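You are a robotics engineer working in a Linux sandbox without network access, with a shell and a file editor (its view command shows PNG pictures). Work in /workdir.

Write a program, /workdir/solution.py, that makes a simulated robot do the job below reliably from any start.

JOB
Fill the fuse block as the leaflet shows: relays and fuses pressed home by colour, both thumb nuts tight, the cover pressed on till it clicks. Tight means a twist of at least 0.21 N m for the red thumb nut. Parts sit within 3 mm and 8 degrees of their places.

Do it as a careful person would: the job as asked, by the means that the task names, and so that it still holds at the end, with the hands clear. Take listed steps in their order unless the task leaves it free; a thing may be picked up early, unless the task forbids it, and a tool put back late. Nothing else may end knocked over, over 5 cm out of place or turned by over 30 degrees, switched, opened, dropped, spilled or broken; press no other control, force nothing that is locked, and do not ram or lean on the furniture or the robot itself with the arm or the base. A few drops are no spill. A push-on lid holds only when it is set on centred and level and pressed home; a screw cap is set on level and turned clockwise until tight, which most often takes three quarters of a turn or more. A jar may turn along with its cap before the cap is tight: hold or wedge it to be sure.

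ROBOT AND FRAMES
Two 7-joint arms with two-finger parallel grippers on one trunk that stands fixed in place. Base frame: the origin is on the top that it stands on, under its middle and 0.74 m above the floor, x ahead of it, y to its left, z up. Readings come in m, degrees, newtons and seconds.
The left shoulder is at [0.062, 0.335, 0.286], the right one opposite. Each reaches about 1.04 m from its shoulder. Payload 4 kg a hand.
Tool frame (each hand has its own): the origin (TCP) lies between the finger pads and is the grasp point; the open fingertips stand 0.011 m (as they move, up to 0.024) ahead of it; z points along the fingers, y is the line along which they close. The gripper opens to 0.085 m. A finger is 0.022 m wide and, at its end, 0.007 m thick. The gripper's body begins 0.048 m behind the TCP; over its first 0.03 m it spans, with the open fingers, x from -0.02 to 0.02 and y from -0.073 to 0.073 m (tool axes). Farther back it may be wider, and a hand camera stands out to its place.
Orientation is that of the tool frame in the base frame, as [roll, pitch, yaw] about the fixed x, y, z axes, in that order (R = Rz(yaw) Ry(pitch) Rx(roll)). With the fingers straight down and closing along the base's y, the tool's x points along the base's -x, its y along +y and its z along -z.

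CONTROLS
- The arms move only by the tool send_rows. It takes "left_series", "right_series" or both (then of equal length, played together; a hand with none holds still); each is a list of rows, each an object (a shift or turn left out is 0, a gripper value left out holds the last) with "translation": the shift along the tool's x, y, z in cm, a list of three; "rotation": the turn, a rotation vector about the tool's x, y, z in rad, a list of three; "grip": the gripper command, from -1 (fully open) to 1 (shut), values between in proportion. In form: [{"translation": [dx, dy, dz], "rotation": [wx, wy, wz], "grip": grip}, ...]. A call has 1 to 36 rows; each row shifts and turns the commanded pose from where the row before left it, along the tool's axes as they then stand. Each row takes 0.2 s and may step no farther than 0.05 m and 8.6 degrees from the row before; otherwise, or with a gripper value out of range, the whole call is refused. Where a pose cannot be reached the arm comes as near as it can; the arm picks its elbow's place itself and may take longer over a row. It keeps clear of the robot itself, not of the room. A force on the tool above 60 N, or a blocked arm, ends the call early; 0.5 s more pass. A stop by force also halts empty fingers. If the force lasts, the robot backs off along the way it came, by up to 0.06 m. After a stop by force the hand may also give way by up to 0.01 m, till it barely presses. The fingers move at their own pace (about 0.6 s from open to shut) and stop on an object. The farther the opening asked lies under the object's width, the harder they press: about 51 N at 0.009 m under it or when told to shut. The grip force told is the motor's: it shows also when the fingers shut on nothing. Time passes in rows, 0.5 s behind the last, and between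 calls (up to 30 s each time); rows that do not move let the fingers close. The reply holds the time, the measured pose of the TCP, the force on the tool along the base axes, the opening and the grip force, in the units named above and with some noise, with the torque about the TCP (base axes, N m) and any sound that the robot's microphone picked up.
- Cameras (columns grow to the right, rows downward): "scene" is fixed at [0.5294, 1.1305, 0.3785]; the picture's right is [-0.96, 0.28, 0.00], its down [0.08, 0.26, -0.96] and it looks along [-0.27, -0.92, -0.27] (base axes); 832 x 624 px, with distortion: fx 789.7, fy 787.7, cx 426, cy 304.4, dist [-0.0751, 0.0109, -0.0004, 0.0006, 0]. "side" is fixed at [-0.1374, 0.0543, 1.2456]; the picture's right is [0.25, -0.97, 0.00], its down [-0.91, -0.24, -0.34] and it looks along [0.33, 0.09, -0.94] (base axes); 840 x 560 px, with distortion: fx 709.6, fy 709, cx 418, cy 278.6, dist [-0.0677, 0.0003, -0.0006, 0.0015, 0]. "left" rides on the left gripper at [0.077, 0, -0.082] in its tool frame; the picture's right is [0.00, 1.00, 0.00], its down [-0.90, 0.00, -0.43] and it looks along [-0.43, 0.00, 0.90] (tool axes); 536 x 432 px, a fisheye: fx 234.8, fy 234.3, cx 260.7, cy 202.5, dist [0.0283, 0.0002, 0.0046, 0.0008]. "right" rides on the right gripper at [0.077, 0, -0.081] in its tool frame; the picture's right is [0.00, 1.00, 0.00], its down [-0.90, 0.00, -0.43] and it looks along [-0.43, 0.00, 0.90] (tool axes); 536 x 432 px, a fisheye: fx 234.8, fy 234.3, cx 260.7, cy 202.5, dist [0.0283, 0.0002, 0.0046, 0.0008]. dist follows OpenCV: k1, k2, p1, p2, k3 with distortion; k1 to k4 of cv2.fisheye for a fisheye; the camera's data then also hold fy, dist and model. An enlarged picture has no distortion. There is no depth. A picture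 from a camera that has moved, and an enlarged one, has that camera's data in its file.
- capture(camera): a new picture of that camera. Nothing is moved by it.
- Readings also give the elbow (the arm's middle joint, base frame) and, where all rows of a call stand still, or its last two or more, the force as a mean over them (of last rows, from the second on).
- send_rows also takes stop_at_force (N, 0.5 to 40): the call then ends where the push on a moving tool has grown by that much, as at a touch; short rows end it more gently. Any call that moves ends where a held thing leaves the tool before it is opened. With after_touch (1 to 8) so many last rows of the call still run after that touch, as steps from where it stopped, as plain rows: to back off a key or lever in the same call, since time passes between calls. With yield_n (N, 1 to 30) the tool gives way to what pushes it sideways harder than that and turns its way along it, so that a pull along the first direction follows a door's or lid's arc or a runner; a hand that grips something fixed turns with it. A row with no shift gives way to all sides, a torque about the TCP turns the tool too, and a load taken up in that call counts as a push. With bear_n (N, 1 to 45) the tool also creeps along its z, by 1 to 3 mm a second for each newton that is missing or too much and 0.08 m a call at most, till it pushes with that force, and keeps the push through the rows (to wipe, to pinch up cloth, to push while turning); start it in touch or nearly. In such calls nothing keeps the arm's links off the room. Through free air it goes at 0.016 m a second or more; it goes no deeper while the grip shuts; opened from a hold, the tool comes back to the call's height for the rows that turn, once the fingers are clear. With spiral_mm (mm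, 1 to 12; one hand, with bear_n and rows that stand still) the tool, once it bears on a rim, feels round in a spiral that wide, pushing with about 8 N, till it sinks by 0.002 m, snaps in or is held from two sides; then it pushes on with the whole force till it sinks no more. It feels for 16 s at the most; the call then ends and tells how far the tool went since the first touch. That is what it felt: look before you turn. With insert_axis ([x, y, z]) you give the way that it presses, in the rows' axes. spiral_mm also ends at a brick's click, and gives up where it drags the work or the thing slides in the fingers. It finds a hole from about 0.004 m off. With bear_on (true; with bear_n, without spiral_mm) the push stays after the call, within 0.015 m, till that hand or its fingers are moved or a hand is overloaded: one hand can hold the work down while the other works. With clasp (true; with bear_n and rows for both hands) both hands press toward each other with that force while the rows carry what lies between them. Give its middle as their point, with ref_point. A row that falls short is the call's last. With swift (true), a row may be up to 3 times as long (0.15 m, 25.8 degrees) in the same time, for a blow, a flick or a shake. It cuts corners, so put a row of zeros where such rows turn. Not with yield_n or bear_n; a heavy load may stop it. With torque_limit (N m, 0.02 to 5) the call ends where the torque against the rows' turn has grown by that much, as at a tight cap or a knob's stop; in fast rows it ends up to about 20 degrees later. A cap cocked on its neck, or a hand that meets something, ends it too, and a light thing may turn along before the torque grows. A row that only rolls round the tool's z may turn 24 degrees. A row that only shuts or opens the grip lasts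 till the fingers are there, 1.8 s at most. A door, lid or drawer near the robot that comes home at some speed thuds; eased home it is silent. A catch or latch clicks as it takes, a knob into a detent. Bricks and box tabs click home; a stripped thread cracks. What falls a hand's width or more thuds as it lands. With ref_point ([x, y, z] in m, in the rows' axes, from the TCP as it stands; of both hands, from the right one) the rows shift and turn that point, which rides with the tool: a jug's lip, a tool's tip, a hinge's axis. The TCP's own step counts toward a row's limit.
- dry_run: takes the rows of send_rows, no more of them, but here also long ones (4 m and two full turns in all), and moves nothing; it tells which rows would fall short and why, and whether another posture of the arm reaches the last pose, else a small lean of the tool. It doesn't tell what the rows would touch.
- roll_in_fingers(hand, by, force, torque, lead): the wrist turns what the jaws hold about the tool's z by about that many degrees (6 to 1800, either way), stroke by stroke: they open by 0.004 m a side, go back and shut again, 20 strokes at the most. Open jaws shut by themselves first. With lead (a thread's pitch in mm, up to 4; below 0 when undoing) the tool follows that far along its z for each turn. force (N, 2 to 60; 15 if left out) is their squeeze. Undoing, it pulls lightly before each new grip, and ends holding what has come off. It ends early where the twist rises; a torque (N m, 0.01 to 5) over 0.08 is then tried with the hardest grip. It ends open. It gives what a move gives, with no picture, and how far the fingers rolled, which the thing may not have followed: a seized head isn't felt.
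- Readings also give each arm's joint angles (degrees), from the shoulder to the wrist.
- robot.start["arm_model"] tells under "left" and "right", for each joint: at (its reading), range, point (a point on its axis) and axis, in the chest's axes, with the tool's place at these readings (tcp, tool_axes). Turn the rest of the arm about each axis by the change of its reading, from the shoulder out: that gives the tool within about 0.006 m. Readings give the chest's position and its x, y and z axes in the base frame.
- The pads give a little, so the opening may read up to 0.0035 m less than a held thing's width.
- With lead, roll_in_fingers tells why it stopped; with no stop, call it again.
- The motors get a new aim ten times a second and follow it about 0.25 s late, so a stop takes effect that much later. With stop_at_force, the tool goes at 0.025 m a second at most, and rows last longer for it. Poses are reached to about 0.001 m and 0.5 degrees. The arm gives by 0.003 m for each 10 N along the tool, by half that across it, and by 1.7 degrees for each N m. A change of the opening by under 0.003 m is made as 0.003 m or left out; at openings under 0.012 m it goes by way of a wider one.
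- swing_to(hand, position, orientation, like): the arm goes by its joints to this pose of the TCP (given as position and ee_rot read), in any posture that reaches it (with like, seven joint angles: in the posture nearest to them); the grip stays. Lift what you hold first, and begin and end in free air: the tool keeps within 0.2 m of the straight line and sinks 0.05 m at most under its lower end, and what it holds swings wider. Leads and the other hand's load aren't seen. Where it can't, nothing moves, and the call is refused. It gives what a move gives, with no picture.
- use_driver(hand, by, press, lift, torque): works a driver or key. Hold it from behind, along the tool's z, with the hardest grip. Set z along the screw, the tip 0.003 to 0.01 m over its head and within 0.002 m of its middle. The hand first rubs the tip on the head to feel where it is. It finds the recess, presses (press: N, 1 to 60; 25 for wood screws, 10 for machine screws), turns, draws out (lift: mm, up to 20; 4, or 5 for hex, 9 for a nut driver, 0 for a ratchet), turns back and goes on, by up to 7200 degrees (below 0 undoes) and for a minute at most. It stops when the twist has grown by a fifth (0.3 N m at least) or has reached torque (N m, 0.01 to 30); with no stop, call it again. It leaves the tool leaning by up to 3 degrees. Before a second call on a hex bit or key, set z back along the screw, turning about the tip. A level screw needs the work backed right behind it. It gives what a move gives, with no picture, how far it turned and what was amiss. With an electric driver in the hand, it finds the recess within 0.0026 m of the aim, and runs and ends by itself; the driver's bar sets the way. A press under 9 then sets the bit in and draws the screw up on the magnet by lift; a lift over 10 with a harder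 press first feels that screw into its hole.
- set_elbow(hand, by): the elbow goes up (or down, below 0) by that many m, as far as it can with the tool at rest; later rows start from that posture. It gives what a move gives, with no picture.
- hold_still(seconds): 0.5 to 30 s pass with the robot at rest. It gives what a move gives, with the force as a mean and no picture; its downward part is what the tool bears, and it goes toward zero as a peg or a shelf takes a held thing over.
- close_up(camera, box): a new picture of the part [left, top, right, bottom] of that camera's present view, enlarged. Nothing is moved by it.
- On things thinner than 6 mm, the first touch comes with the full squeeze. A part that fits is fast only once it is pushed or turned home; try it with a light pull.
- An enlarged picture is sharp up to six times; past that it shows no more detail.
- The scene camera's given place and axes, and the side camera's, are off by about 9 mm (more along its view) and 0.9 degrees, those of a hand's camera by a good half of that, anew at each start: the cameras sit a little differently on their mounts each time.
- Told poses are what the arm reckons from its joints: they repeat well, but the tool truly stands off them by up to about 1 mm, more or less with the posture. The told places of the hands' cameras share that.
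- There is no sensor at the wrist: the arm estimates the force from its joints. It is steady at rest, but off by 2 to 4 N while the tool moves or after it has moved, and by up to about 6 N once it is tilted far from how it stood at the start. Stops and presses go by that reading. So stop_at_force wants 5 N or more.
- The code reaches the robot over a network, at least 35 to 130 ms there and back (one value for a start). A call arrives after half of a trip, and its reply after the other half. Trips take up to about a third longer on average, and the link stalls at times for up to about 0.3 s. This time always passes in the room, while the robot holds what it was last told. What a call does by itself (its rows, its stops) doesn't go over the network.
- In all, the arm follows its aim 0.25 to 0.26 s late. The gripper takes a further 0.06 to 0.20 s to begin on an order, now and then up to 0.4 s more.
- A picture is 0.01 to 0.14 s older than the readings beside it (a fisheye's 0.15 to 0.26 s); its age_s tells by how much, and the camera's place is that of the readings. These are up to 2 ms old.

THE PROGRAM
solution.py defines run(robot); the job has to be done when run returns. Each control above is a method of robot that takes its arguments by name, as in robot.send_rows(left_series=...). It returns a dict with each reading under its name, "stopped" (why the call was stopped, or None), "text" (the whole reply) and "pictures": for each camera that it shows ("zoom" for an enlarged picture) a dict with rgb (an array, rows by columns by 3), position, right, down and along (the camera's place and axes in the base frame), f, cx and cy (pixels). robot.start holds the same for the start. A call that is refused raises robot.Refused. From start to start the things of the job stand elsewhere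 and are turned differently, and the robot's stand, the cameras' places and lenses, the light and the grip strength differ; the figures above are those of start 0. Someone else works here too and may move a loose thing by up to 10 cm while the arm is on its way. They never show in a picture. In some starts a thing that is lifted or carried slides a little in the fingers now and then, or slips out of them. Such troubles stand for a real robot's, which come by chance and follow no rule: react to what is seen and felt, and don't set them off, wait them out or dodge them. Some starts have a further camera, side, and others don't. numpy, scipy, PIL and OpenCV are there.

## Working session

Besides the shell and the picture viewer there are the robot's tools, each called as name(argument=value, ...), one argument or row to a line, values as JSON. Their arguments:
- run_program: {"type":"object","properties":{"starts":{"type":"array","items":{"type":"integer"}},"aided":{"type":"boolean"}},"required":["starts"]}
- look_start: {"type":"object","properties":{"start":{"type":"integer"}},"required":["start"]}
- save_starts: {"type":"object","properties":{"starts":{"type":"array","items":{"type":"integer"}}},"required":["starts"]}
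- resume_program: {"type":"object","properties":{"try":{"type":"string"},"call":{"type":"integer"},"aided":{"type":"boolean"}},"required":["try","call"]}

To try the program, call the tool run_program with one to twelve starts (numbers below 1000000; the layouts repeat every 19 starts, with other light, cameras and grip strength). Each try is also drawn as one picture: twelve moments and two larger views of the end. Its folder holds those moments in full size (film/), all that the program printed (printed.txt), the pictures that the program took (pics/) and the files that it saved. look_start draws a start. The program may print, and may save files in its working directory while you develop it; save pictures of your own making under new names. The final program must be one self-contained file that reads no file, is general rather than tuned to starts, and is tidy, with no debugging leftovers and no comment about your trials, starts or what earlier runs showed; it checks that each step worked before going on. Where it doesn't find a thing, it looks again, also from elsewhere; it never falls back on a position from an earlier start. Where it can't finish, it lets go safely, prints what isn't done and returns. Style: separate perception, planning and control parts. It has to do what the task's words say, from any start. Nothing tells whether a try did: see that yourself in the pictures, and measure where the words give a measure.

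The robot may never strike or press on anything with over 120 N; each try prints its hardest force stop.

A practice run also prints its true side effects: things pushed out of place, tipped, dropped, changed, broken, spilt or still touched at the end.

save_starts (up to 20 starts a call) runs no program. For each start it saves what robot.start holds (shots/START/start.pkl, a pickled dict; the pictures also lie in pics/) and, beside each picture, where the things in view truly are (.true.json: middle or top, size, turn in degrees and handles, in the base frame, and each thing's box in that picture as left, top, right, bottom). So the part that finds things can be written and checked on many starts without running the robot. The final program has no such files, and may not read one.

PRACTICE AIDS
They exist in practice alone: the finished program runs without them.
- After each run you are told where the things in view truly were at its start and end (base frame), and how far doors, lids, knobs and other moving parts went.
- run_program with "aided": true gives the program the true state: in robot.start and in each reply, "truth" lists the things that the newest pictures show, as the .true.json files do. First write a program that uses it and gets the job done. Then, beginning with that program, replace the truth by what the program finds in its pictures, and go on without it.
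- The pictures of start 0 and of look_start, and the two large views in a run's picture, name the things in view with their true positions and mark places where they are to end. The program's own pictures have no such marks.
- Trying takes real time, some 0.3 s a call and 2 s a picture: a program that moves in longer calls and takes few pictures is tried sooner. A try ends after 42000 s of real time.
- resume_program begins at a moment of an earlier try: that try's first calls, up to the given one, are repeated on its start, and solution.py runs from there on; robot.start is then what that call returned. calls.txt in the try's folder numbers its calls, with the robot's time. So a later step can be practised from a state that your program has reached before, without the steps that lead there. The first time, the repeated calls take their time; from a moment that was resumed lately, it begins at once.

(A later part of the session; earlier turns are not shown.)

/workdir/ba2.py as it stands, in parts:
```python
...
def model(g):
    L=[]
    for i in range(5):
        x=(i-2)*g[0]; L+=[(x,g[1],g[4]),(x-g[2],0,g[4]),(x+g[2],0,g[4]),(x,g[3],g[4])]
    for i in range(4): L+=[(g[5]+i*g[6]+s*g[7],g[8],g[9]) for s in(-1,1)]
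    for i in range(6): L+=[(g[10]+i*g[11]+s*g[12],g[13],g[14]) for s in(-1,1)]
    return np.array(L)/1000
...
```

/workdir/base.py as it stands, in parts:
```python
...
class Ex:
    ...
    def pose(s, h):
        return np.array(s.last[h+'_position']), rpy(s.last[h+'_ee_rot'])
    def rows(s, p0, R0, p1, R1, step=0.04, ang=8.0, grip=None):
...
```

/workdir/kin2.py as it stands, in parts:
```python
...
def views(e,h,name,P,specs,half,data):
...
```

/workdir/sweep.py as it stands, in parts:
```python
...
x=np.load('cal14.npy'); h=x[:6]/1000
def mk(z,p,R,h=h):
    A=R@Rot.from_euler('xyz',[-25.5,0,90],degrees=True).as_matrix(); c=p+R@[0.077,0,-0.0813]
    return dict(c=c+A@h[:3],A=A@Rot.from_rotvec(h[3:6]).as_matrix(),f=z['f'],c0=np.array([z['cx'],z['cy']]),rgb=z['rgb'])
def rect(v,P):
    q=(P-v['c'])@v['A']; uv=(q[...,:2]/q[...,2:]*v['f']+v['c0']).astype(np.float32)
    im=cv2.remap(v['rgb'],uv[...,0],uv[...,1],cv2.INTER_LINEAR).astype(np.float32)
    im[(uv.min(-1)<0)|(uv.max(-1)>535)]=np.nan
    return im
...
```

run_program(
  starts=[14],
)

```text
start 14: the program ran to its end; ended at 440 s after 189 calls; force stops 0; side effects: none; picture: runs/007_start14/film.png
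truly, at the start (base frame, m): main fuse middle [0.333, -0.156, 0.028], turned -90.0 degrees; black plug-in relay middle [0.383, -0.072, 0.025], turned -90.0 degrees; grey plug-in relay middle [0.476, -0.036, 0.014], turned 162.0 degrees; green plug-in relay middle [0.383, -0.12, 0.025], turned -90.0 degrees; black plug-in relay middle [0.311, -0.241, 0.014], turned 24.0 degrees; grey plug-in relay middle [0.383, -0.024, 0.025], turned -90.0 degrees; orange maxi fuse middle [0.325, -0.056, 0.023], turned -90.0 degrees; blue maxi fuse middle [0.348, 0.082, 0.004], turned -77.0 degrees; green maxi fuse middle [0.325, -0.098, 0.023], turned -90.0 degrees; red maxi fuse middle [0.325, -0.014, 0.023], turned -90.0 degrees; red blade fuse middle [0.15, 0.065, 0.002], turned -156.0 degrees; blue blade fuse middle [0.118, 0.185, 0.002], turned 9.0 degrees; beige blade fuse middle [0.269, -0.113, 0.021], turned -90.0 degrees; yellow blade fuse middle [0.211, 0.09, 0.002], turned -25.0 degrees; blue blade fuse middle [0.099, 0.027, 0.002], turned 31.0 degrees; green blade fuse middle [0.269, -0.026, 0.021], turned -90.0 degrees
truly, at the end (base frame, m): main fuse middle [0.333, -0.156, 0.028], turned -90.0 degrees; black plug-in relay middle [0.383, -0.072, 0.025], turned -90.0 degrees; grey plug-in relay middle [0.476, -0.036, 0.014], turned 162.0 degrees; green plug-in relay middle [0.383, -0.12, 0.025], turned -90.0 degrees; black plug-in relay middle [0.311, -0.241, 0.014], turned 24.0 degrees; grey plug-in relay middle [0.383, -0.024, 0.025], turned -90.0 degrees; orange maxi fuse middle [0.325, -0.056, 0.023], turned -90.0 degrees; blue maxi fuse middle [0.348, 0.082, 0.004], turned -77.0 degrees; green maxi fuse middle [0.325, -0.098, 0.023], turned -90.0 degrees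; red maxi fuse middle [0.325, -0.014, 0.023], turned -90.0 degrees; red blade fuse middle [0.15, 0.065, 0.002], turned -156.0 degrees; blue blade fuse middle [0.118, 0.185, 0.002], turned 9.0 degrees; beige blade fuse middle [0.269, -0.113, 0.021], turned -90.0 degrees; yellow blade fuse middle [0.211, 0.09, 0.002], turned -25.0 degrees; blue blade fuse middle [0.099, 0.027, 0.002], turned 31.0 degrees; green blade fuse middle [0.269, -0.026, 0.021], turned -90.0 degrees
2.0, 66.7, 107.2] None
swing left [ 0.233 -0.107  0.2  ] err [ 0.2 -0.   0.2] dt 3.2 like [ 47.  23.   0. 112. -50.  46. 109.] got [45.6, 22.7, -2.1, 111.6, -48.3, 45.5, 107.3] None
skip nut -100 35
swing left [ 0.171 -0.165  0.2  ] err [ 0.1  0.  -0.4] dt 10.0 like [ 77.  32.   0.  83.   0.  65. -77.] got [76.9, 32.0, -0.2, 83.1, -0.1, 65.0, -77.0] None
swing left [ 0.201 -0.167  0.2  ] err [-0.4  0.2 -0.5] dt 4.0 like [ 72.  48.   0.  55.  -4.  96. -11.] got [71.1, 48.3, -1.8, 55.5, -2.5, 95.6, -12.2] None
swing left [ 0.298 -0.026  0.2  ] err [ 0.1  0.1 -0.1] dt 7.5 like [ 56.  22.   0.  99.  -0.  58. 124.] got [54.8, 22.7, -1.6, 99.0, 0.6, 58.6, 123.3] None
swing left [0.302 0.032 0.2  ] err [ 0.5 -0.1  0.6] dt 2.9 like [ 24.  20.   0. 116. -43.  57. 125.] got [24.6, 20.0, 1.5, 116.1, -43.0, 57.3, 124.9] None
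swing left [ 0.257 -0.092  0.2  ] err [ 0.  -0.2 -0.4] dt 14.8 like [  74.   50.    0.   59.   15.  103. -155.] got [75.6, 50.2, 3.2, 58.7, 13.0, 102.8, -153.7] None
swing left [ 0.24  -0.026  0.2  ] err [ 0.  -0.7  0.5] dt 5.3 like [ 63.  19.   0. 105.   0.  56. -63.] got [62.3, 19.0, -1.0, 104.5, 0.6, 56.3, -63.6] None
swing left [0.277 0.48  0.243] err [ 0.4  0.1 -0.1] dt 5.0 like [ -35.   -1.    0.  121.    0.   61. -145.] got [-22.3, -1.8, 12.4, 121.1, 0.3, 60.5, -145.2] None
swing left [0.29  0.537 0.235] err [0.1 0.1 0.2] dt 15.6 like [-54.  17.   0. 105. -12.  75. 148.] got [-54.3, 16.5, -0.4, 104.8, -12.1, 75.4, 148.7] None
swing left [0.29  0.423 0.235] err [ 0.4 -0.2 -0.1] dt 13.5 like [   3.   -4.    0.  129.   24.   59. -106.] got [2.6, -3.7, -0.4, 128.5, 23.5, 58.5, -105.8] None
swing left [0.268 0.48  0.242] err [0. 0. 0.] dt 8.6 like [-44.  -8.   0. 128.  -9.  53.  49.] got [-40.9, -8.1, 3.4, 127.7, -8.3, 53.5, 48.6] None
swing left [0.29  0.497 0.2  ] err [-0.2 -0.4 -0.2] dt 4.7 like [-36.   5.   0. 123.  -0.  52. 126.] got [-33.9, 5.1, 2.7, 123.3, -0.5, 51.6, 127.0] None
swing left [0.36 0.15 0.33] err [0.2 0.  0.3] dt 9.6 like [-14.   8.   0. 120. -54.  78. -51.] got [-16.4, 8.5, -2.6, 119.8, -54.2, 78.1, -51.0] None
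swing right [ 0.36 -0.15  0.25] err [0.  0.3 0.2] dt 10.8 like [ 31.   9.   0. 107.  -0.  63. 149.] got [26.6, 9.7, -5.1, 107.0, 1.2, 63.5, 147.5] None
grip right -1 0.0851 0.1
grip right 0.55 0.0189 0.1
swing right [ 0.36 -0.15  0.25] err [-0.2 -0.2  0.2] dt 14.3 like [  31.    9.    0.  107.    0.   63. -121.] got [32.3, 9.2, 1.7, 107.6, -0.2, 63.0, -120.2] None
grip right -1 0.0851 0.1
grip right 0.55 0.0195 0.0
```

```bash
cd /workdir; cat > showv.py <<'E'
import pickle,sys
from PIL import Image, ImageDraw
d=pickle.load(open(sys.argv[1],'rb')); idx=[int(a) for a in sys.argv[2:]]
if not idx: print([(i,x[0]) for i,x in enumerate(d)]); sys.exit()
M=Image.new('RGB',(536*3,536*((len(idx)+2)//3)))
for j,i in enumerate(idx):
    im=Image.fromarray(d[i][1]['rgb']); ImageDraw.Draw(im).text((3,3),f'{i} {d[i][0]}',fill='yellow'); M.paste(im,((j%3)*536,(j//3)*536))
M.save('v/a.png')
E
python3 showv.py runs/007_start14/views.pkl; grep -E "skip|^go|REF" runs/007_start14/printed.txt | cut -c1-150
```

```text
[(0, 'stud'), (1, 'stud'), (2, 'tray'), (3, 'tray'), (4, 'tray'), (5, 'tray'), (6, 'main'), (7, 'main'), (8, 'main'), (9, 'main'), (10, 'relay'), (11, 'relay'), (12, 'relay'), (13, 'relay'), (14, 'maxi'), (15, 'maxi'), (16, 'maxi'), (17, 'maxi'), (18, 'maxi'), (19, 'blade'), (20, 'blade'), (21, 'blade'), (22, 'blade'), (23, 'nut'), (24, 'nut'), (25, 'nut'), (26, 'nut'), (27, 'upblade'), (28, 'upblade'), (29, 'upblade'), (30, 'upblade'), (31, 'cover'), (32, 'cover'), (33, 'cover'), (34, 'cover'), (35, 'cover'), (36, 'grip'), (37, 'grip'), (38, 'grip'), (39, 'grip'), (40, 'grip'), (41, 'grip'), (42, 'grip'), (43, 'grip')]
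skip stud 180 35
skip stud 0 -20
skip main -100 35
skip blade 60 35
skip nut -100 35
```

```bash
cd /workdir; python3 showv.py runs/007_start14/views.pkl 0 2 7 15 20 24 28 32 35; cp v/a.png v/b.png; python3 showv.py runs/007_start14/views.pkl 36 38 39 40 42 43
```

```text
(no output)
```

View /workdir/v/b.png

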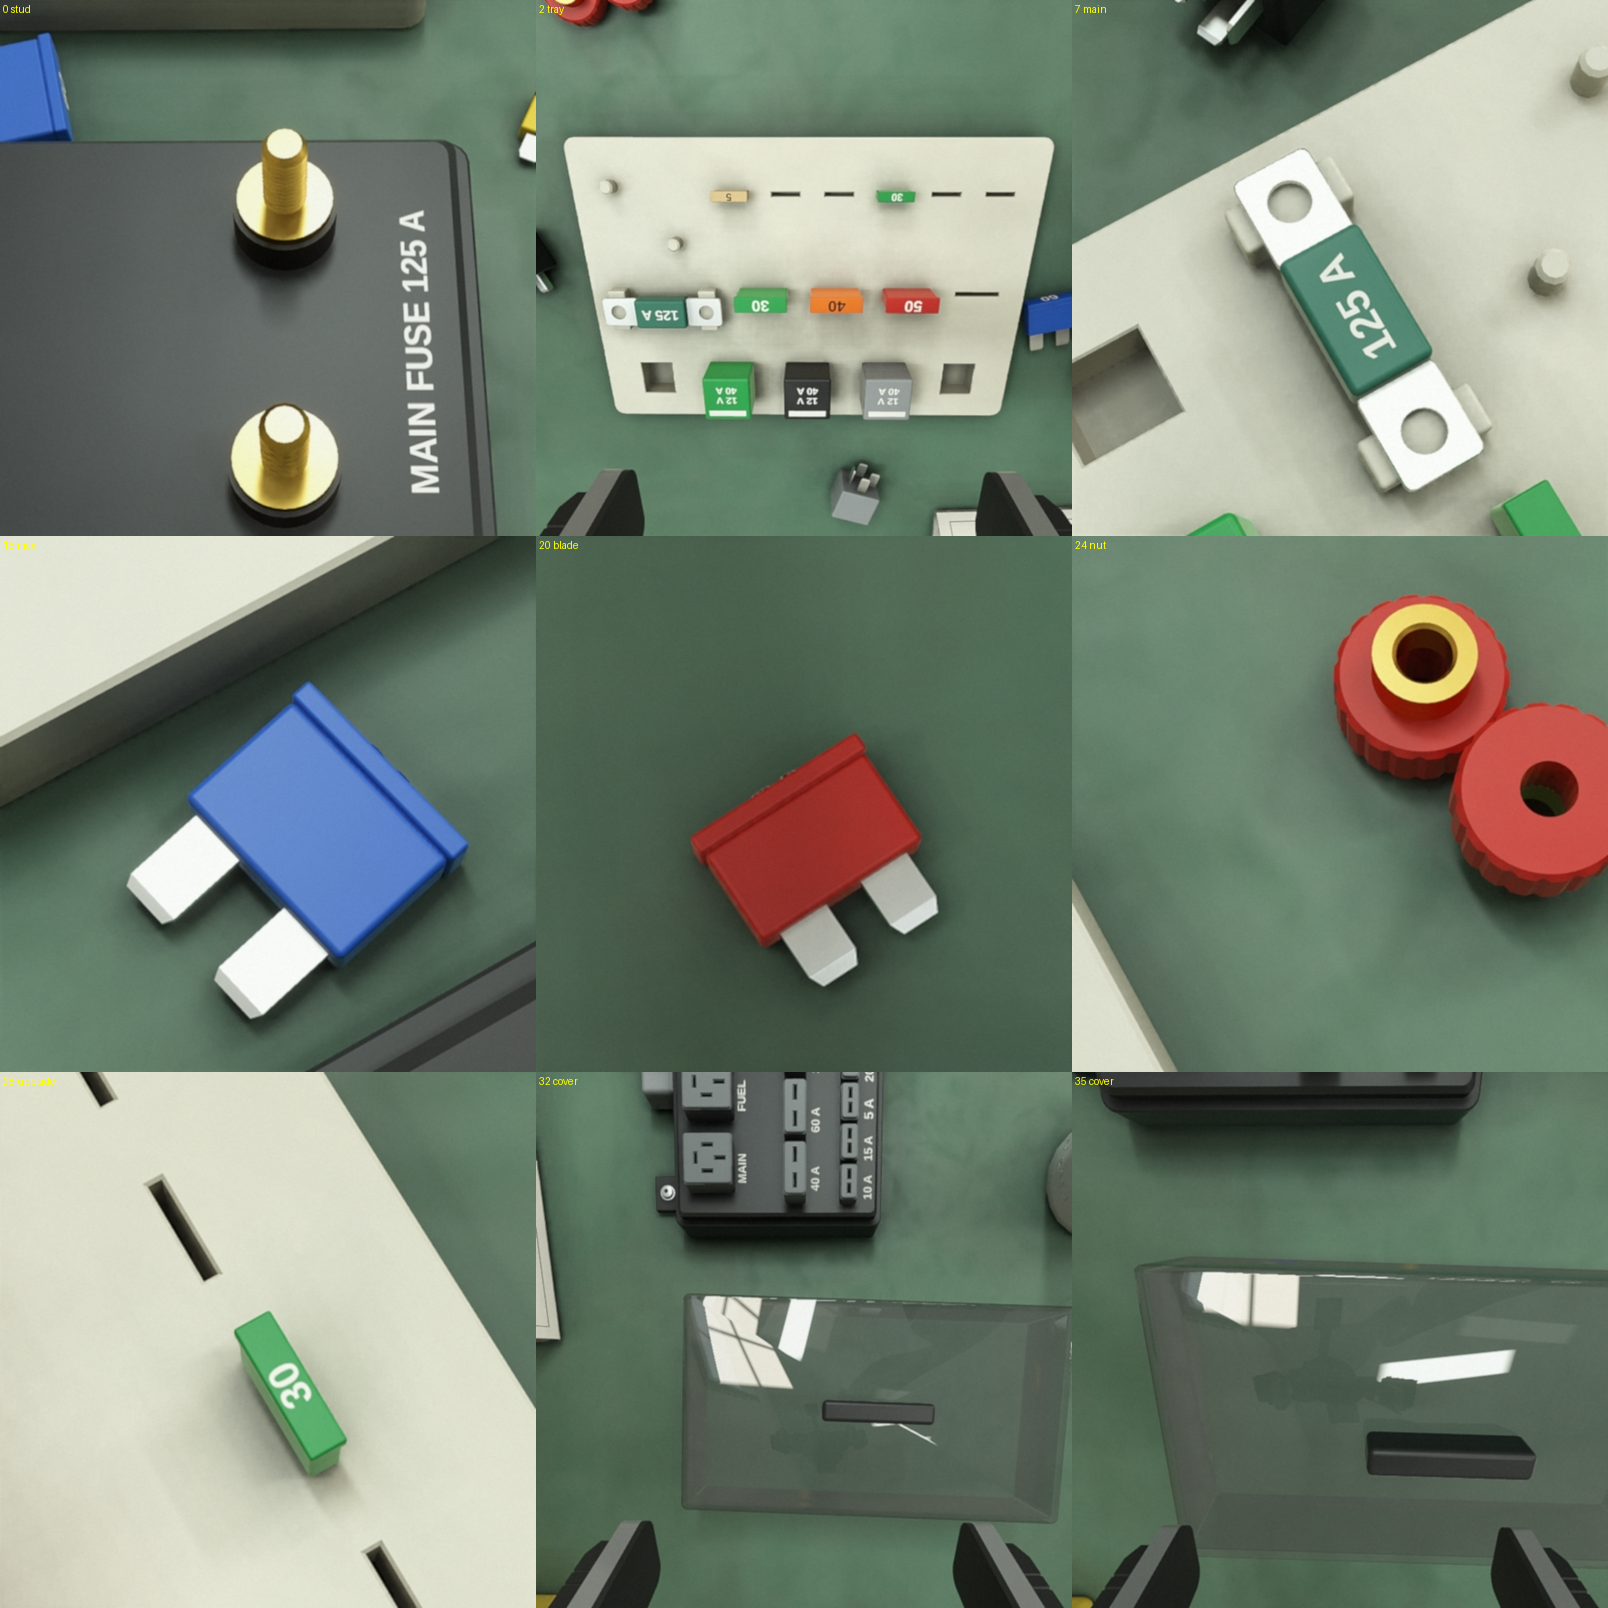

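View /workdir/v/a.png

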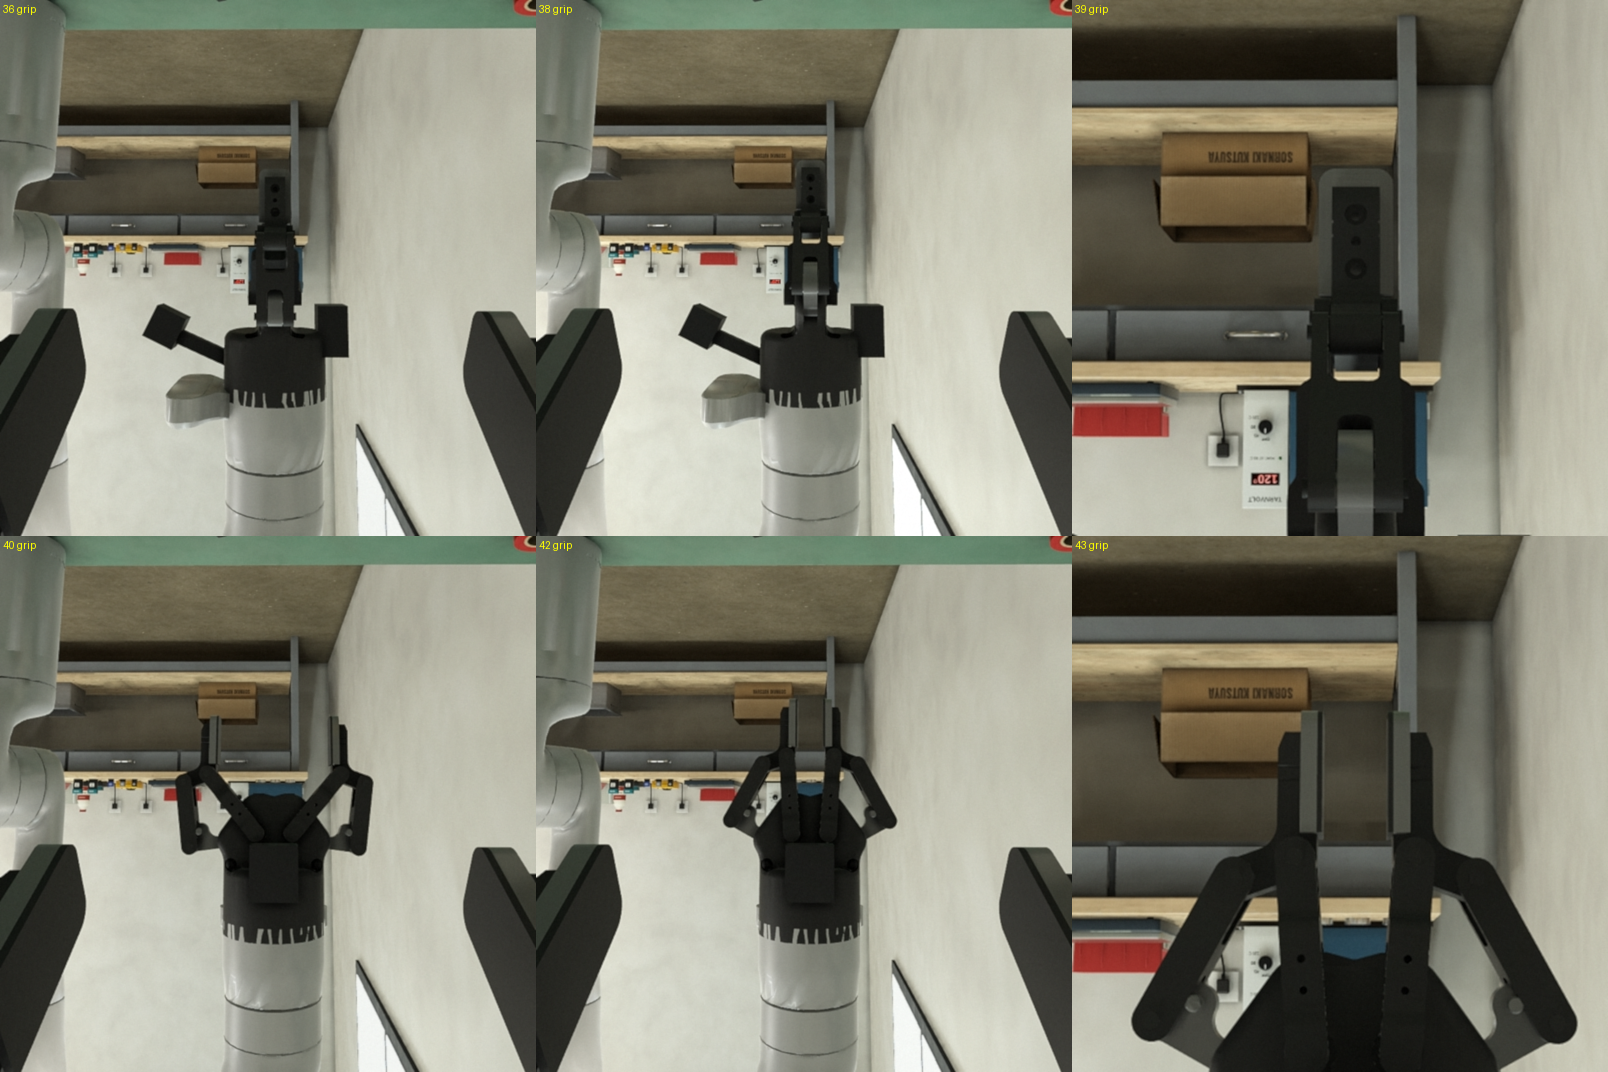

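```bash
cd /workdir
cat > meas.py <<'E'
import pickle,numpy as np,cv2,sys
from scipy.spatial import ConvexHull
from scipy.optimize import least_squares
from scipy.spatial.transform import Rotation as Rot
from sweep import mk,rect
np.set_printoptions(precision=2,suppress=True,linewidth=160)
D=pickle.load(open('runs/007_start14/views.pkl','rb'))
def V(name): return [mk(z,*pr) for n,z,pr,_ in D if n==name]
def proj(v,P):
    q=(P-v['c'])@v['A']; return q[...,:2]/q[...,2:]*v['f']+v['c0']
def box(w,d,z0,z1,r=0,x=0,y=0): return (np.array([[x+a*(w/2-r),y+b*(d/2-r),z] for a in(-1,1) for b in(-1,1) for z in(z0+r,z1-r)]),r)
def cyl(d,z0,z1,r=0,x=0,y=0,n=32): return (np.array([[x+(d/2-r)*np.cos(a),y+(d/2-r)*np.sin(a),z] for a in np.arange(n)*2*np.pi/n for z in(z0+r,z1-r)]),r)
def pin(w,t,L,c,tw,x=0,y=0,turn=False):
    P=np.array([[a*ww/2,b*tt/2,z] for a in(-1,1) for b in(-1,1) for ww,tt,z in((w,t,0),(w,t,-L+c),(tw,t*0.3,-L))])
    if turn: P=P[:,[1,0,2]]
    return (P+[x,y,0],0)
def sd(poly,pts):
    e=np.roll(poly,-1,0)-poly; n=np.c_[e[:,1],-e[:,0]]/np.linalg.norm(e,axis=1)[:,None]
    s=((pts[:,None]-poly)*n).sum(-1).max(1)
    t=np.clip(((pts[:,None]-poly)*e).sum(-1)/(e*e).sum(-1),0,1); d=np.linalg.norm(pts[:,None]-poly-t[...,None]*e,axis=-1).min(1)
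    return np.where(s>0,d,s)
def outline(v,W):
    uv=proj(v,W); return uv[ConvexHull(uv).vertices]
def fit(name,model,g0,pose,free,decals=(),rng=(1.5,1.0,0.6,0.4,0.3),views=None,out='v/a.png',prior=0.15):
    Vs=views or V(name); keys=list(g0); x=np.r_[np.zeros(6),[g0[k] for k in keys]]; x0=x.copy()
    def world(x):
        R=Rot.from_rotvec(np.radians(x[3:6]*free[3:])).as_matrix()@pose[1]; t=pose[0]+x[:3]*free[:3]
        return [((P@R.T+t)/1000,r) for P,r in model(**dict(zip(keys,x[6:])))],R,t
    def ppm(v,W): return v['f']/((W.mean(0)-v['c'])@v['A'][:,2])/1000
    for L in rng:
        S,_,_=world(x); obs=[]
        for vi,v in enumerate(Vs):
            im=cv2.GaussianBlur(v['rgb'].astype(np.float32),(0,0),0.8)
            O=[outline(v,W) for W,r in S]
            for k,(W,r) in enumerate(S):
                s=ppm(v,W); poly=O[k]; e=np.roll(poly,-1,0)-poly; pts=[];ns=[]
                for a,d in zip(poly,e):
                    l=np.linalg.norm(d); m=int(np.ceil(l/5))
                    if l<1.5: continue
                    for t in (np.arange(m)+.5)/m: n=np.array([d[1],-d[0]])/l; pts.append(a+d*t+n*r*s); ns.append(n)
                pts=np.array(pts); ns=np.array(ns); ok=(pts.min(1)>10)&(pts.max(1)<525)
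                for j,(W2,r2) in enumerate(S):
                    if j!=k and k not in decals and j not in decals: ok&=sd(O[j],pts)-r2*s>0.3*s
                pts,ns=pts[ok],ns[ok]
                if not len(pts): continue
                ss=np.arange(-L*s-1,L*s+1.01,0.25); G=(pts[:,None]+ns[:,None]*ss[:,None]).astype(np.float32)
                pr=cv2.remap(im,G[...,0],G[...,1],cv2.INTER_CUBIC); g=np.linalg.norm(pr[:,4:]-pr[:,:-4],axis=-1); i=(g*np.exp(-0.5*(ss[2:-2]/(L*s))**2)).argmax(1); good=g[np.arange(len(i)),i]>5
                obs.append((vi,k,(pts+ns*ss[2:-2][i][:,None])[good]))
        def res(x):
            S,_,_=world(x)
            return np.concatenate([sd(outline(Vs[vi],S[k][0]),p)/ppm(Vs[vi],S[k][0])-S[k][1] for vi,k,p in obs if len(p)]+[(x-x0)*np.r_[[0.001]*6,[prior]*len(keys)]])
        r=least_squares(res,x,loss='cauchy',f_scale=L/4,diff_step=None,max_nfev=15); x=r.x
    S,R,t=world(x); print(name,'mad %.3f'%np.median(np.abs(r.fun)),'t',t,'rpy',Rot.from_matrix(R).as_euler('xyz',degrees=True),{k:round(float(a),2) for k,a in zip(keys,x[6:])})
    ims=[]
    for v in Vs[:3]:
        im=v['rgb'].copy()
        for W,r in S:
            poly=outline(v,W); c=np.array([[np.cos(a),np.sin(a)] for a in np.arange(12)*np.pi/6])*r*ppm(v,W); P=(poly[:,None]+c).reshape(-1,2); P=cv2.convexHull(P.astype(np.float32))
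            cv2.polylines(im,[(P*16).astype(np.int32)],True,(255,0,255),1,cv2.LINE_AA,4)
        ims.append(im)
    return np.hstack(ims+[0*ims[0]]*(3-len(ims)))
def E(*a): return Rot.from_euler('xyz',a,degrees=True).as_matrix()
def plane(v,uv,z):
    r=v['A']@np.r_[(np.array(uv)-v['c0'])/v['f'],1]; return (v['c']+r*(z/1000-v['c'][2])/r[2])*1000
def fuse(w,d,h,wh,dh,hh,px,pw,pl,pc,ptw,r,pt=0.7): return [box(w,d,0,h-hh+r*2,r),box(wh,dh,h-hh,h,r),pin(pw,pt,pl,pc,ptw,-px),pin(pw,pt,pl,pc,ptw,px)]
def relay(w,h,r,pl,pc,ptw): return [box(w,w,0,h,r),pin(6.3,.8,pl,pc,ptw,0,7.9),pin(6.3,.8,pl,pc,ptw,-8.3,0,True),pin(6.3,.8,pl,pc,ptw,8.3,0,True),pin(6.3,.8,pl,pc,ptw,0,-8.3,True)]
def lying(c,heading,roll,zc,tilt=0):
    R=E(0,0,heading)@E(0,tilt,0)@np.array([[0,0,1.],[1,0,0],[0,1,0]])@E(0,0,roll); return np.array(c)-R[:,2]*zc,R
A=np.ones(6)
if __name__=='__main__':
    v=V('blade')[1]; a=plane(v,(243,260),5); b=plane(v,(345,425),2); print(a,b); hd=np.degrees(np.arctan2(*(a-b)[1::-1])); print(hd)
    o=[fit('blade',fuse,dict(w=18.,d=4.2,h=12.,wh=19.1,dh=5.1,hh=2.,px=4.6,pw=5.2,pl=6.5,pc=1.3,ptw=3.6,r=.3),lying([150,65,2.4],hd,0,2.8,-2),A)]
    v=V('maxi')[1]; a=plane(v,(388,230),9); b=plane(v,(190,450),4); hd=np.degrees(np.arctan2(*(a-b)[1::-1])); print(hd)
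    o+=[fit('maxi',fuse,dict(w=28.,d=8.,h=21.6,wh=29.2,dh=8.9,hh=2.5,px=8.13,pw=8,pl=12.7,pc=1.3,ptw=6.4,r=.4),lying([348,82,4.3],hd,0,4.4,-1),A)]
    for roll in (90,270): o+=[fit('relay',relay,dict(w=28.,h=25.,r=1.2,pl=11.,pc=1.3,ptw=4.7),lying([476,-36,14],-18,roll,7),A)]
    cv2.imwrite('v/a.png',cv2.resize(np.vstack(o),None,fx=.7,fy=.7,interpolation=cv2.INTER_AREA)[...,::-1])
E
python3 meas.py
```

```text
[146.55  72.27   5.  ] [153.41  55.46   2.  ]
112.2088176486165
blade mad 0.051 t [151.04  62.46   2.84] rpy [  90.01    0.14 -156.56] {'w': 18.25, 'd': 4.78, 'h': 12.23, 'wh': 18.84, 'dh': 6.11, 'hh': 2.46, 'px': 4.59, 'pw': 5.09, 'pl': 6.37, 'pc': 1.39, 'ptw': 3.75, 'r': 0.88}
-162.39559564479546
maxi mad 0.048 t [352.51  82.95   4.27] rpy [ 88.71   0.15 -77.04] {'w': 28.1, 'd': 8.28, 'h': 21.51, 'wh': 28.89, 'dh': 9.64, 'hh': 3.04, 'px': 8.13, 'pw': 7.96, 'pl': 12.33, 'pc': 1.39, 'ptw': 6.59, 'r': 1.42}
relay mad 0.056 t [469.17 -33.51  14.12] rpy [173.75 -88.87 -11.39] {'w': 27.68, 'h': 24.81, 'r': 1.18, 'pl': 10.72, 'pc': 1.34, 'ptw': 5.03}
relay mad 0.052 t [469.17 -33.51  14.15] rpy [-176.     88.82  166.35] {'w': 27.68, 'h': 24.81, 'r': 1.19, 'pl': 10.7, 'pc': 1.28, 'ptw': 4.93}
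```

View /workdir/v/a.png

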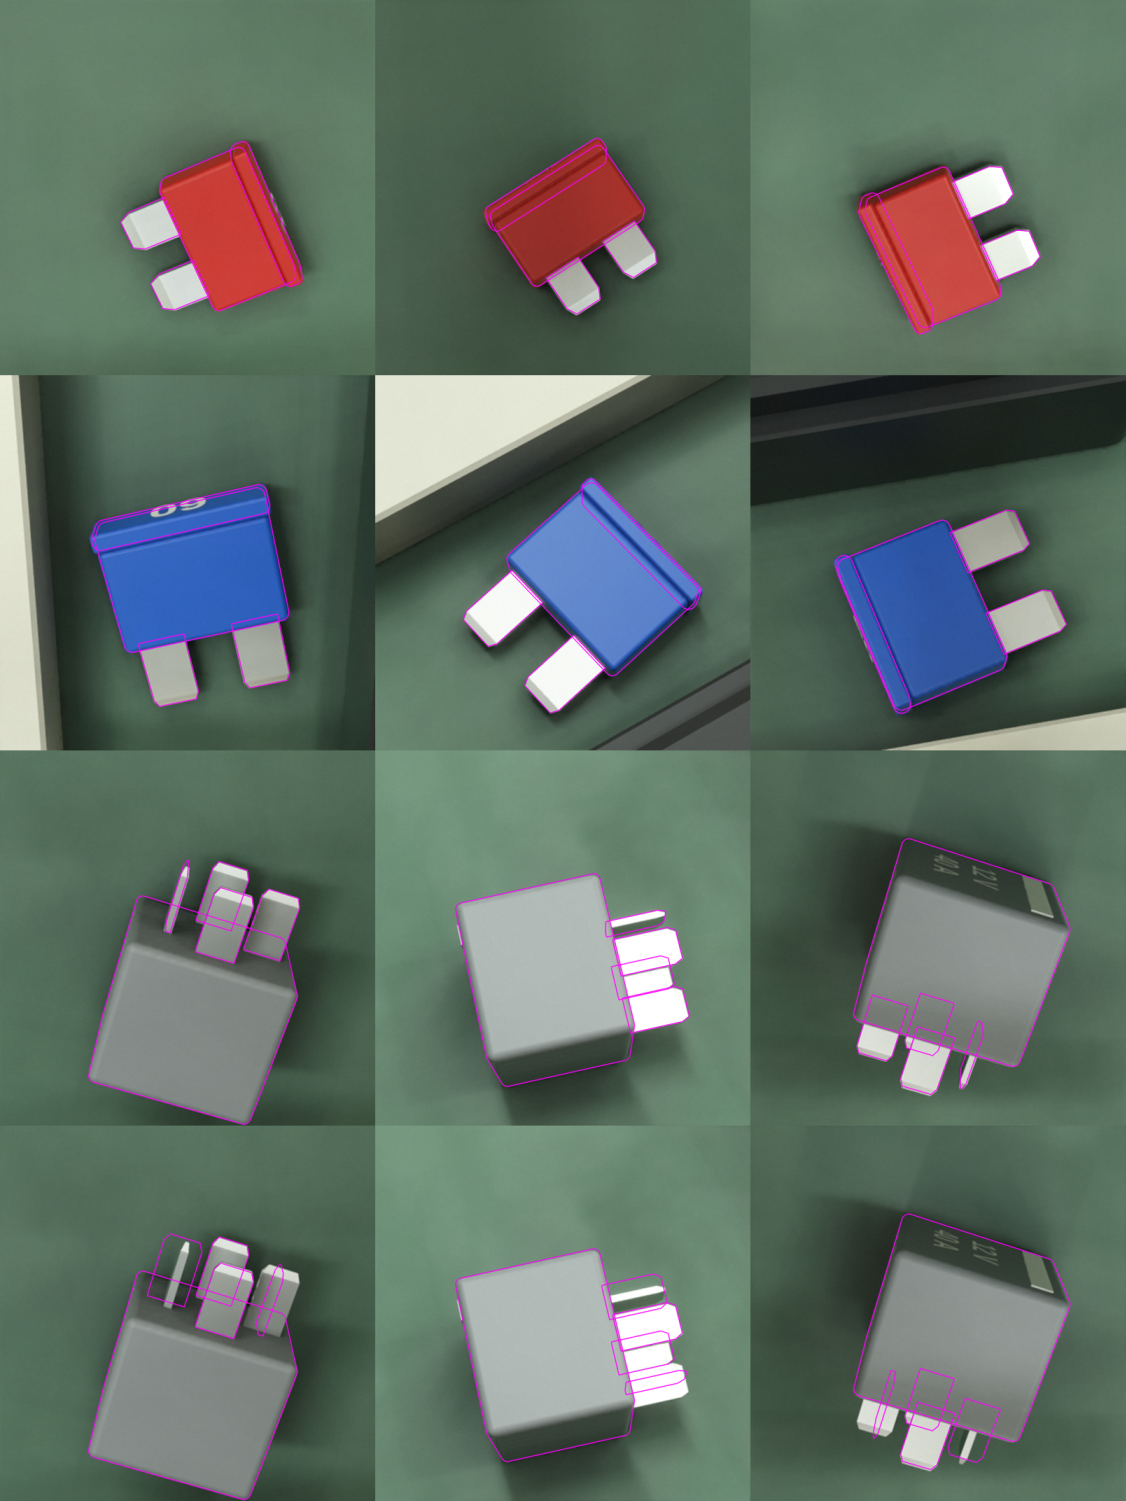

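```bash
cd /workdir; cat > meas2.py <<'E'
from meas import *
def tri(obs):
    Am=np.zeros((3,3)); b=np.zeros(3)
    for v,uv in obs:
        r=v['A']@np.r_[(np.array(uv)-v['c0'])/v['f'],1]; r/=np.linalg.norm(r); M=np.eye(3)-np.outer(r,r); Am+=M; b+=M@v['c']
    return np.linalg.solve(Am,b)*1000
def blobs(v,f):
    im=v['rgb'].astype(float); m=f(im[...,0],im[...,1],im[...,2]).astype(np.uint8)
    n,lab,st,c=cv2.connectedComponentsWithStats(m); i=1+st[1:,4].argmax(); return st[i,:2]+st[i,2:4]/2
if __name__=='__main__':
    Vn=V('nut'); P=tri([(v,blobs(v,lambda r,g,b:(r>170)&(g>140)&(b<0.6*g))) for v in Vn]); print(P)
    def nut(D,hh,d,h,hole,r): return [cyl(D,h-hh,h,r),cyl(d,0,h-hh+.5),cyl(d,0,0.01),cyl(hole,0,0.01)]
    o=[fit('nut',nut,dict(D=24.,hh=9.,d=13.5,h=P[2],hole=8.,r=.6),(P,E(180,0,0)),np.array([1,1,1,0,0,0]),decals=(2,3),rng=(2,1.5,1,.6,.4,.3),prior=0.05)]
    def main(L,w,t,bl,bw,z0,z1,hx,hole,r): return [box(bl,bw,z0,z1,r),box(L,w,0,t,0.2),cyl(hole,t,t+.01,x=hx),cyl(hole,t,t+.01,x=-hx)]
    o+=[fit('main',main,dict(L=68.,w=16.,t=1.,bl=29.,bw=17.,z0=-5,z1=6,hx=25.4,hole=8.4,r=1.),(np.array([333,-156,28.]),E(0,0,-90)),np.array([1,1,0,0,0,1]),decals=(2,3),rng=(2,1.5,1,.6,.4,.3),prior=0.05)]
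    x=np.load('cal14.npy'); Rb=E(0,0,x[8]); ob=np.r_[x[6:8],0]
    Vs=V('stud')+[mk(z,p,R) for z,(p,R) in pickle.load(open('runs/006_start14/block_views.pkl','rb'))[::3]]
    v=Vs[0]
    for uv in [(284,143),(284,424)]: print([Rb.T@(plane(v,uv,z)-ob) for z in (58,62,66)])
    for uv in [(284,198),(284,457)]: print([Rb.T@(plane(v,uv,z)-ob) for z in (42,44,46)])
    def stud(x1,x2,y,zs,zt,d,D,dt): return [s for x in (x1,x2) for s in (cyl(D,zs,zs+.01,x=x,y=y),cyl(d,zs+3,zt-1,x=x,y=y),cyl(dt,zt,zt+.01,x=x,y=y))]
    o+=[fit('stud',stud,dict(x1=55.,x2=105.8,y=-80.5,zs=44,zt=63,d=8,D=18,dt=6),(ob,Rb),np.zeros(6),decals=(2,5),views=Vs,rng=(2,1.5,1,.6,.4,.3),prior=0.05)]
    cv2.imwrite('v/a.png',cv2.resize(np.vstack(o),None,fx=.7,fy=.7,interpolation=cv2.INTER_AREA)[...,::-1])
E
python3 meas2.py
```

```text
[ 176.8  -184.64   17.49]
nut mad 0.074 t [ 176.82 -184.68   17.97] rpy [180.   0.   0.] {'D': 27.36, 'hh': 6.99, 'd': 15.89, 'h': 15.99, 'hole': 9.8, 'r': -1.31}
main mad 0.066 t [ 332.92 -155.7    28.  ] rpy [  0.     0.   -90.17] {'L': 66.78, 'w': 16.0, 't': 1.11, 'bl': 28.08, 'bw': 15.52, 'z0': -13.91, 'z1': 6.17, 'hx': 25.07, 'hole': 8.45, 'r': -0.06}
[array([108.64, -81.03,  58.  ]), array([105.81, -81.06,  62.  ]), array([102.98, -81.09,  66.  ])]
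[array([ 57.3 , -81.13,  58.  ]), array([ 55.91, -81.16,  62.  ]), array([ 54.52, -81.18,  66.  ])]
[array([107.75, -80.95,  42.  ]), array([106.49, -80.96,  44.  ]), array([105.23, -80.98,  46.  ])]
[array([ 56.93, -81.05,  42.  ]), array([ 56.31, -81.06,  44.  ]), array([ 55.69, -81.07,  46.  ])]
stud mad 0.074 t [357.99 239.82   0.  ] rpy [  0.     0.   -90.18] {'x1': 55.24, 'x2': 105.6, 'y': -80.96, 'zs': 43.84, 'zt': 60.78, 'd': 7.61, 'D': 18.01, 'dt': 6.03}
```

View /workdir/v/a.png

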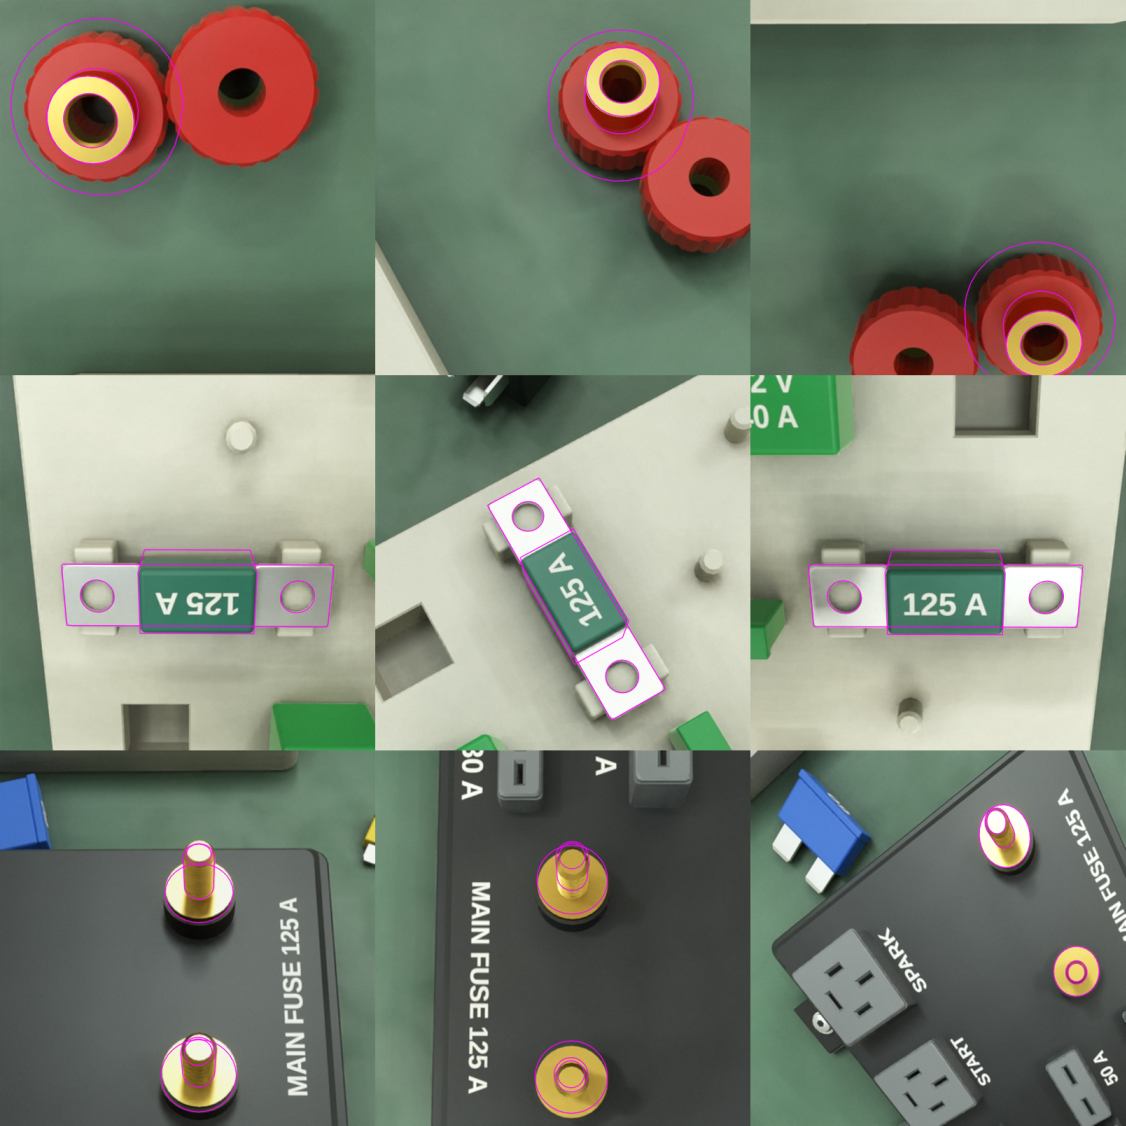

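```bash
cd /workdir; cat > meas3.py <<'E'
from meas2 import *
def nut(D,hh,d,h,hole): return [cyl(D,h-hh,h,.6),cyl(d,0,h-hh+.5),cyl(d,0,0.01),cyl(hole,0,0.01)]
o=[fit('nut',nut,dict(D=27.5,hh=11.,d=16,h=17.5,hole=9.8),(np.array([176.8,-184.7,17.9]),E(180,0,0)),np.array([1,1,1,0,0,0]),decals=(2,3),rng=(1.5,1,.6,.4,.3),prior=0.05)]
def main(L,w,bl,bw,z0,z1,hx,hole): return [box(bl,bw,z0,z1,1),box(L,w,0,1,0.2),cyl(hole,1,1.01,x=hx),cyl(hole,1,1.01,x=-hx)]
fit('main',main,dict(L=68.,w=16.,bl=29.,bw=17.,z0=-5,z1=6,hx=25.4,hole=8.4),(np.array([333,-156,28.]),E(0,0,-90)),np.array([1,1,1,0,0,1]),decals=(2,3),rng=(1,.6,.4,.3),prior=0.05)
Vc=V('cover'); v=Vc[1]; a=plane(v,(287,340),90); b=plane(v,(398,342),90); print(a,b)
P=tri([(v,blobs(v,lambda r,g,b:(g<75)&(abs(g-r)<7)&(np.hypot(*(np.mgrid[:536,:536]-proj(v,np.array([.28,.48,.07]))[::-1,None,None]))<110))) for v in Vc]); print(P)
def cover(hl,hw,h0,h1,L,W,H): return [box(hl,hw,h0,h1,1.5),box(L,W,0,H,1.5)]
o+=[fit('cover',cover,dict(hl=64,hw=12,h0=P[2]-10,h1=P[2]+8,L=250,W=140,H=P[2]-10),(np.r_[P[:2],0],E(0,0,np.degrees(np.arctan2(*(a-b)[1::-1])))),np.array([1,1,0,0,0,1]),decals=(0,1),rng=(8,5,3,2,1,.6),prior=0.02,views=Vc[1:]+Vc[:1])]
Vt=V('tray'); v=Vt[0]
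def tray(L,W,H): return [box(L,W,0,H,1)]
for z in (16,18,20):
  print(z,[plane(v,uv,z) for uv in [(27,137),(520,137),(78,415),(465,415)]])
P=tri([(v,proj(v,np.array([.269,.032,.018]))) for v in Vt])
cv2.imwrite('v/a.png',cv2.resize(np.vstack(o),None,fx=.7,fy=.7,interpolation=cv2.INTER_AREA)[...,::-1])
s=5
X,Y=np.meshgrid(np.arange(-135,135,1/s),np.arange(90,-90,-1/s)); 
for z in (14,15,16,17,18,19,20):
    G=np.stack([330+Y,-70-X,0*X+z],-1)[::2,::2]/1000; st=np.array([rect(v,G).mean(-1)[300:380,40:330] for v in Vt]); st-=np.nanmean(st,(1,2),keepdims=True); print(z,np.nanmean(np.nanstd(st,0)))
G=np.stack([330+Y,-70-X,0*X+18],-1)/1000
im=np.nan_to_num(np.nanmedian([rect(v,G) for v in Vt],0)).astype(np.uint8).copy()
for X in range(-130,135,10): cv2.line(im,((X+135)*s,0),((X+135)*s,12),(255,255,0),1); cv2.putText(im,str(X),((X+135)*s-10,24),0,0.35,(255,255,0))
for Y in range(-80,90,10): cv2.line(im,(0,(90-Y)*s),(12,(90-Y)*s),(255,255,0),1); cv2.putText(im,str(Y),(14,(90-Y)*s+3),0,0.35,(255,255,0))
cv2.imwrite('v/b.png',im[...,::-1])
E
python3 meas3.py 2>&1 | grep -v -i warn
```

```text
nut mad 0.073 t [ 176.8  -184.68   17.98] rpy [180.   0.   0.] {'D': 27.66, 'hh': 9.61, 'd': 15.89, 'h': 17.27, 'hole': 9.81}
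main mad 0.063 t [ 332.9  -155.71   28.18] rpy [  0.     0.   -90.14] {'L': 66.75, 'w': 15.96, 'bl': 28.73, 'bw': 15.6, 'z0': -6.55, 'z1': 6.8, 'hx': 25.05, 'hole': 8.45}
[281.11 504.06  90.  ] [214.84 505.13  90.  ]
[248.81 505.7   69.17]
cover mad 0.145 t [244.93 505.56   0.  ] rpy [ 0.    0.   -1.93] {'hl': 70.5, 'hw': 12.65, 'h0': 57.62, 'h1': 76.78, 'L': 263.74, 'W': 148.61, 'H': 56.63}
16 [array([ 240.85, -198.65,   16.  ]), array([241.44,  56.17,  16.  ]), array([ 409.57, -201.57,   16.  ]), array([408.74,  56.75,  16.  ])]
18 [array([ 240.87, -197.69,   18.  ]), array([241.45,  55.22,  18.  ]), array([ 408.32, -200.58,   18.  ]), array([407.49,  55.8 ,  18.  ])]
20 [array([ 240.88, -196.72,   20.  ]), array([241.46,  54.27,  20.  ]), array([ 407.07, -199.6 ,   20.  ]), array([406.25,  54.84,  20.  ])]
14 5.481116
15 4.9355373
16 4.543827
17 4.5111604
18 5.000665
19 5.765684
20 6.5933614
```

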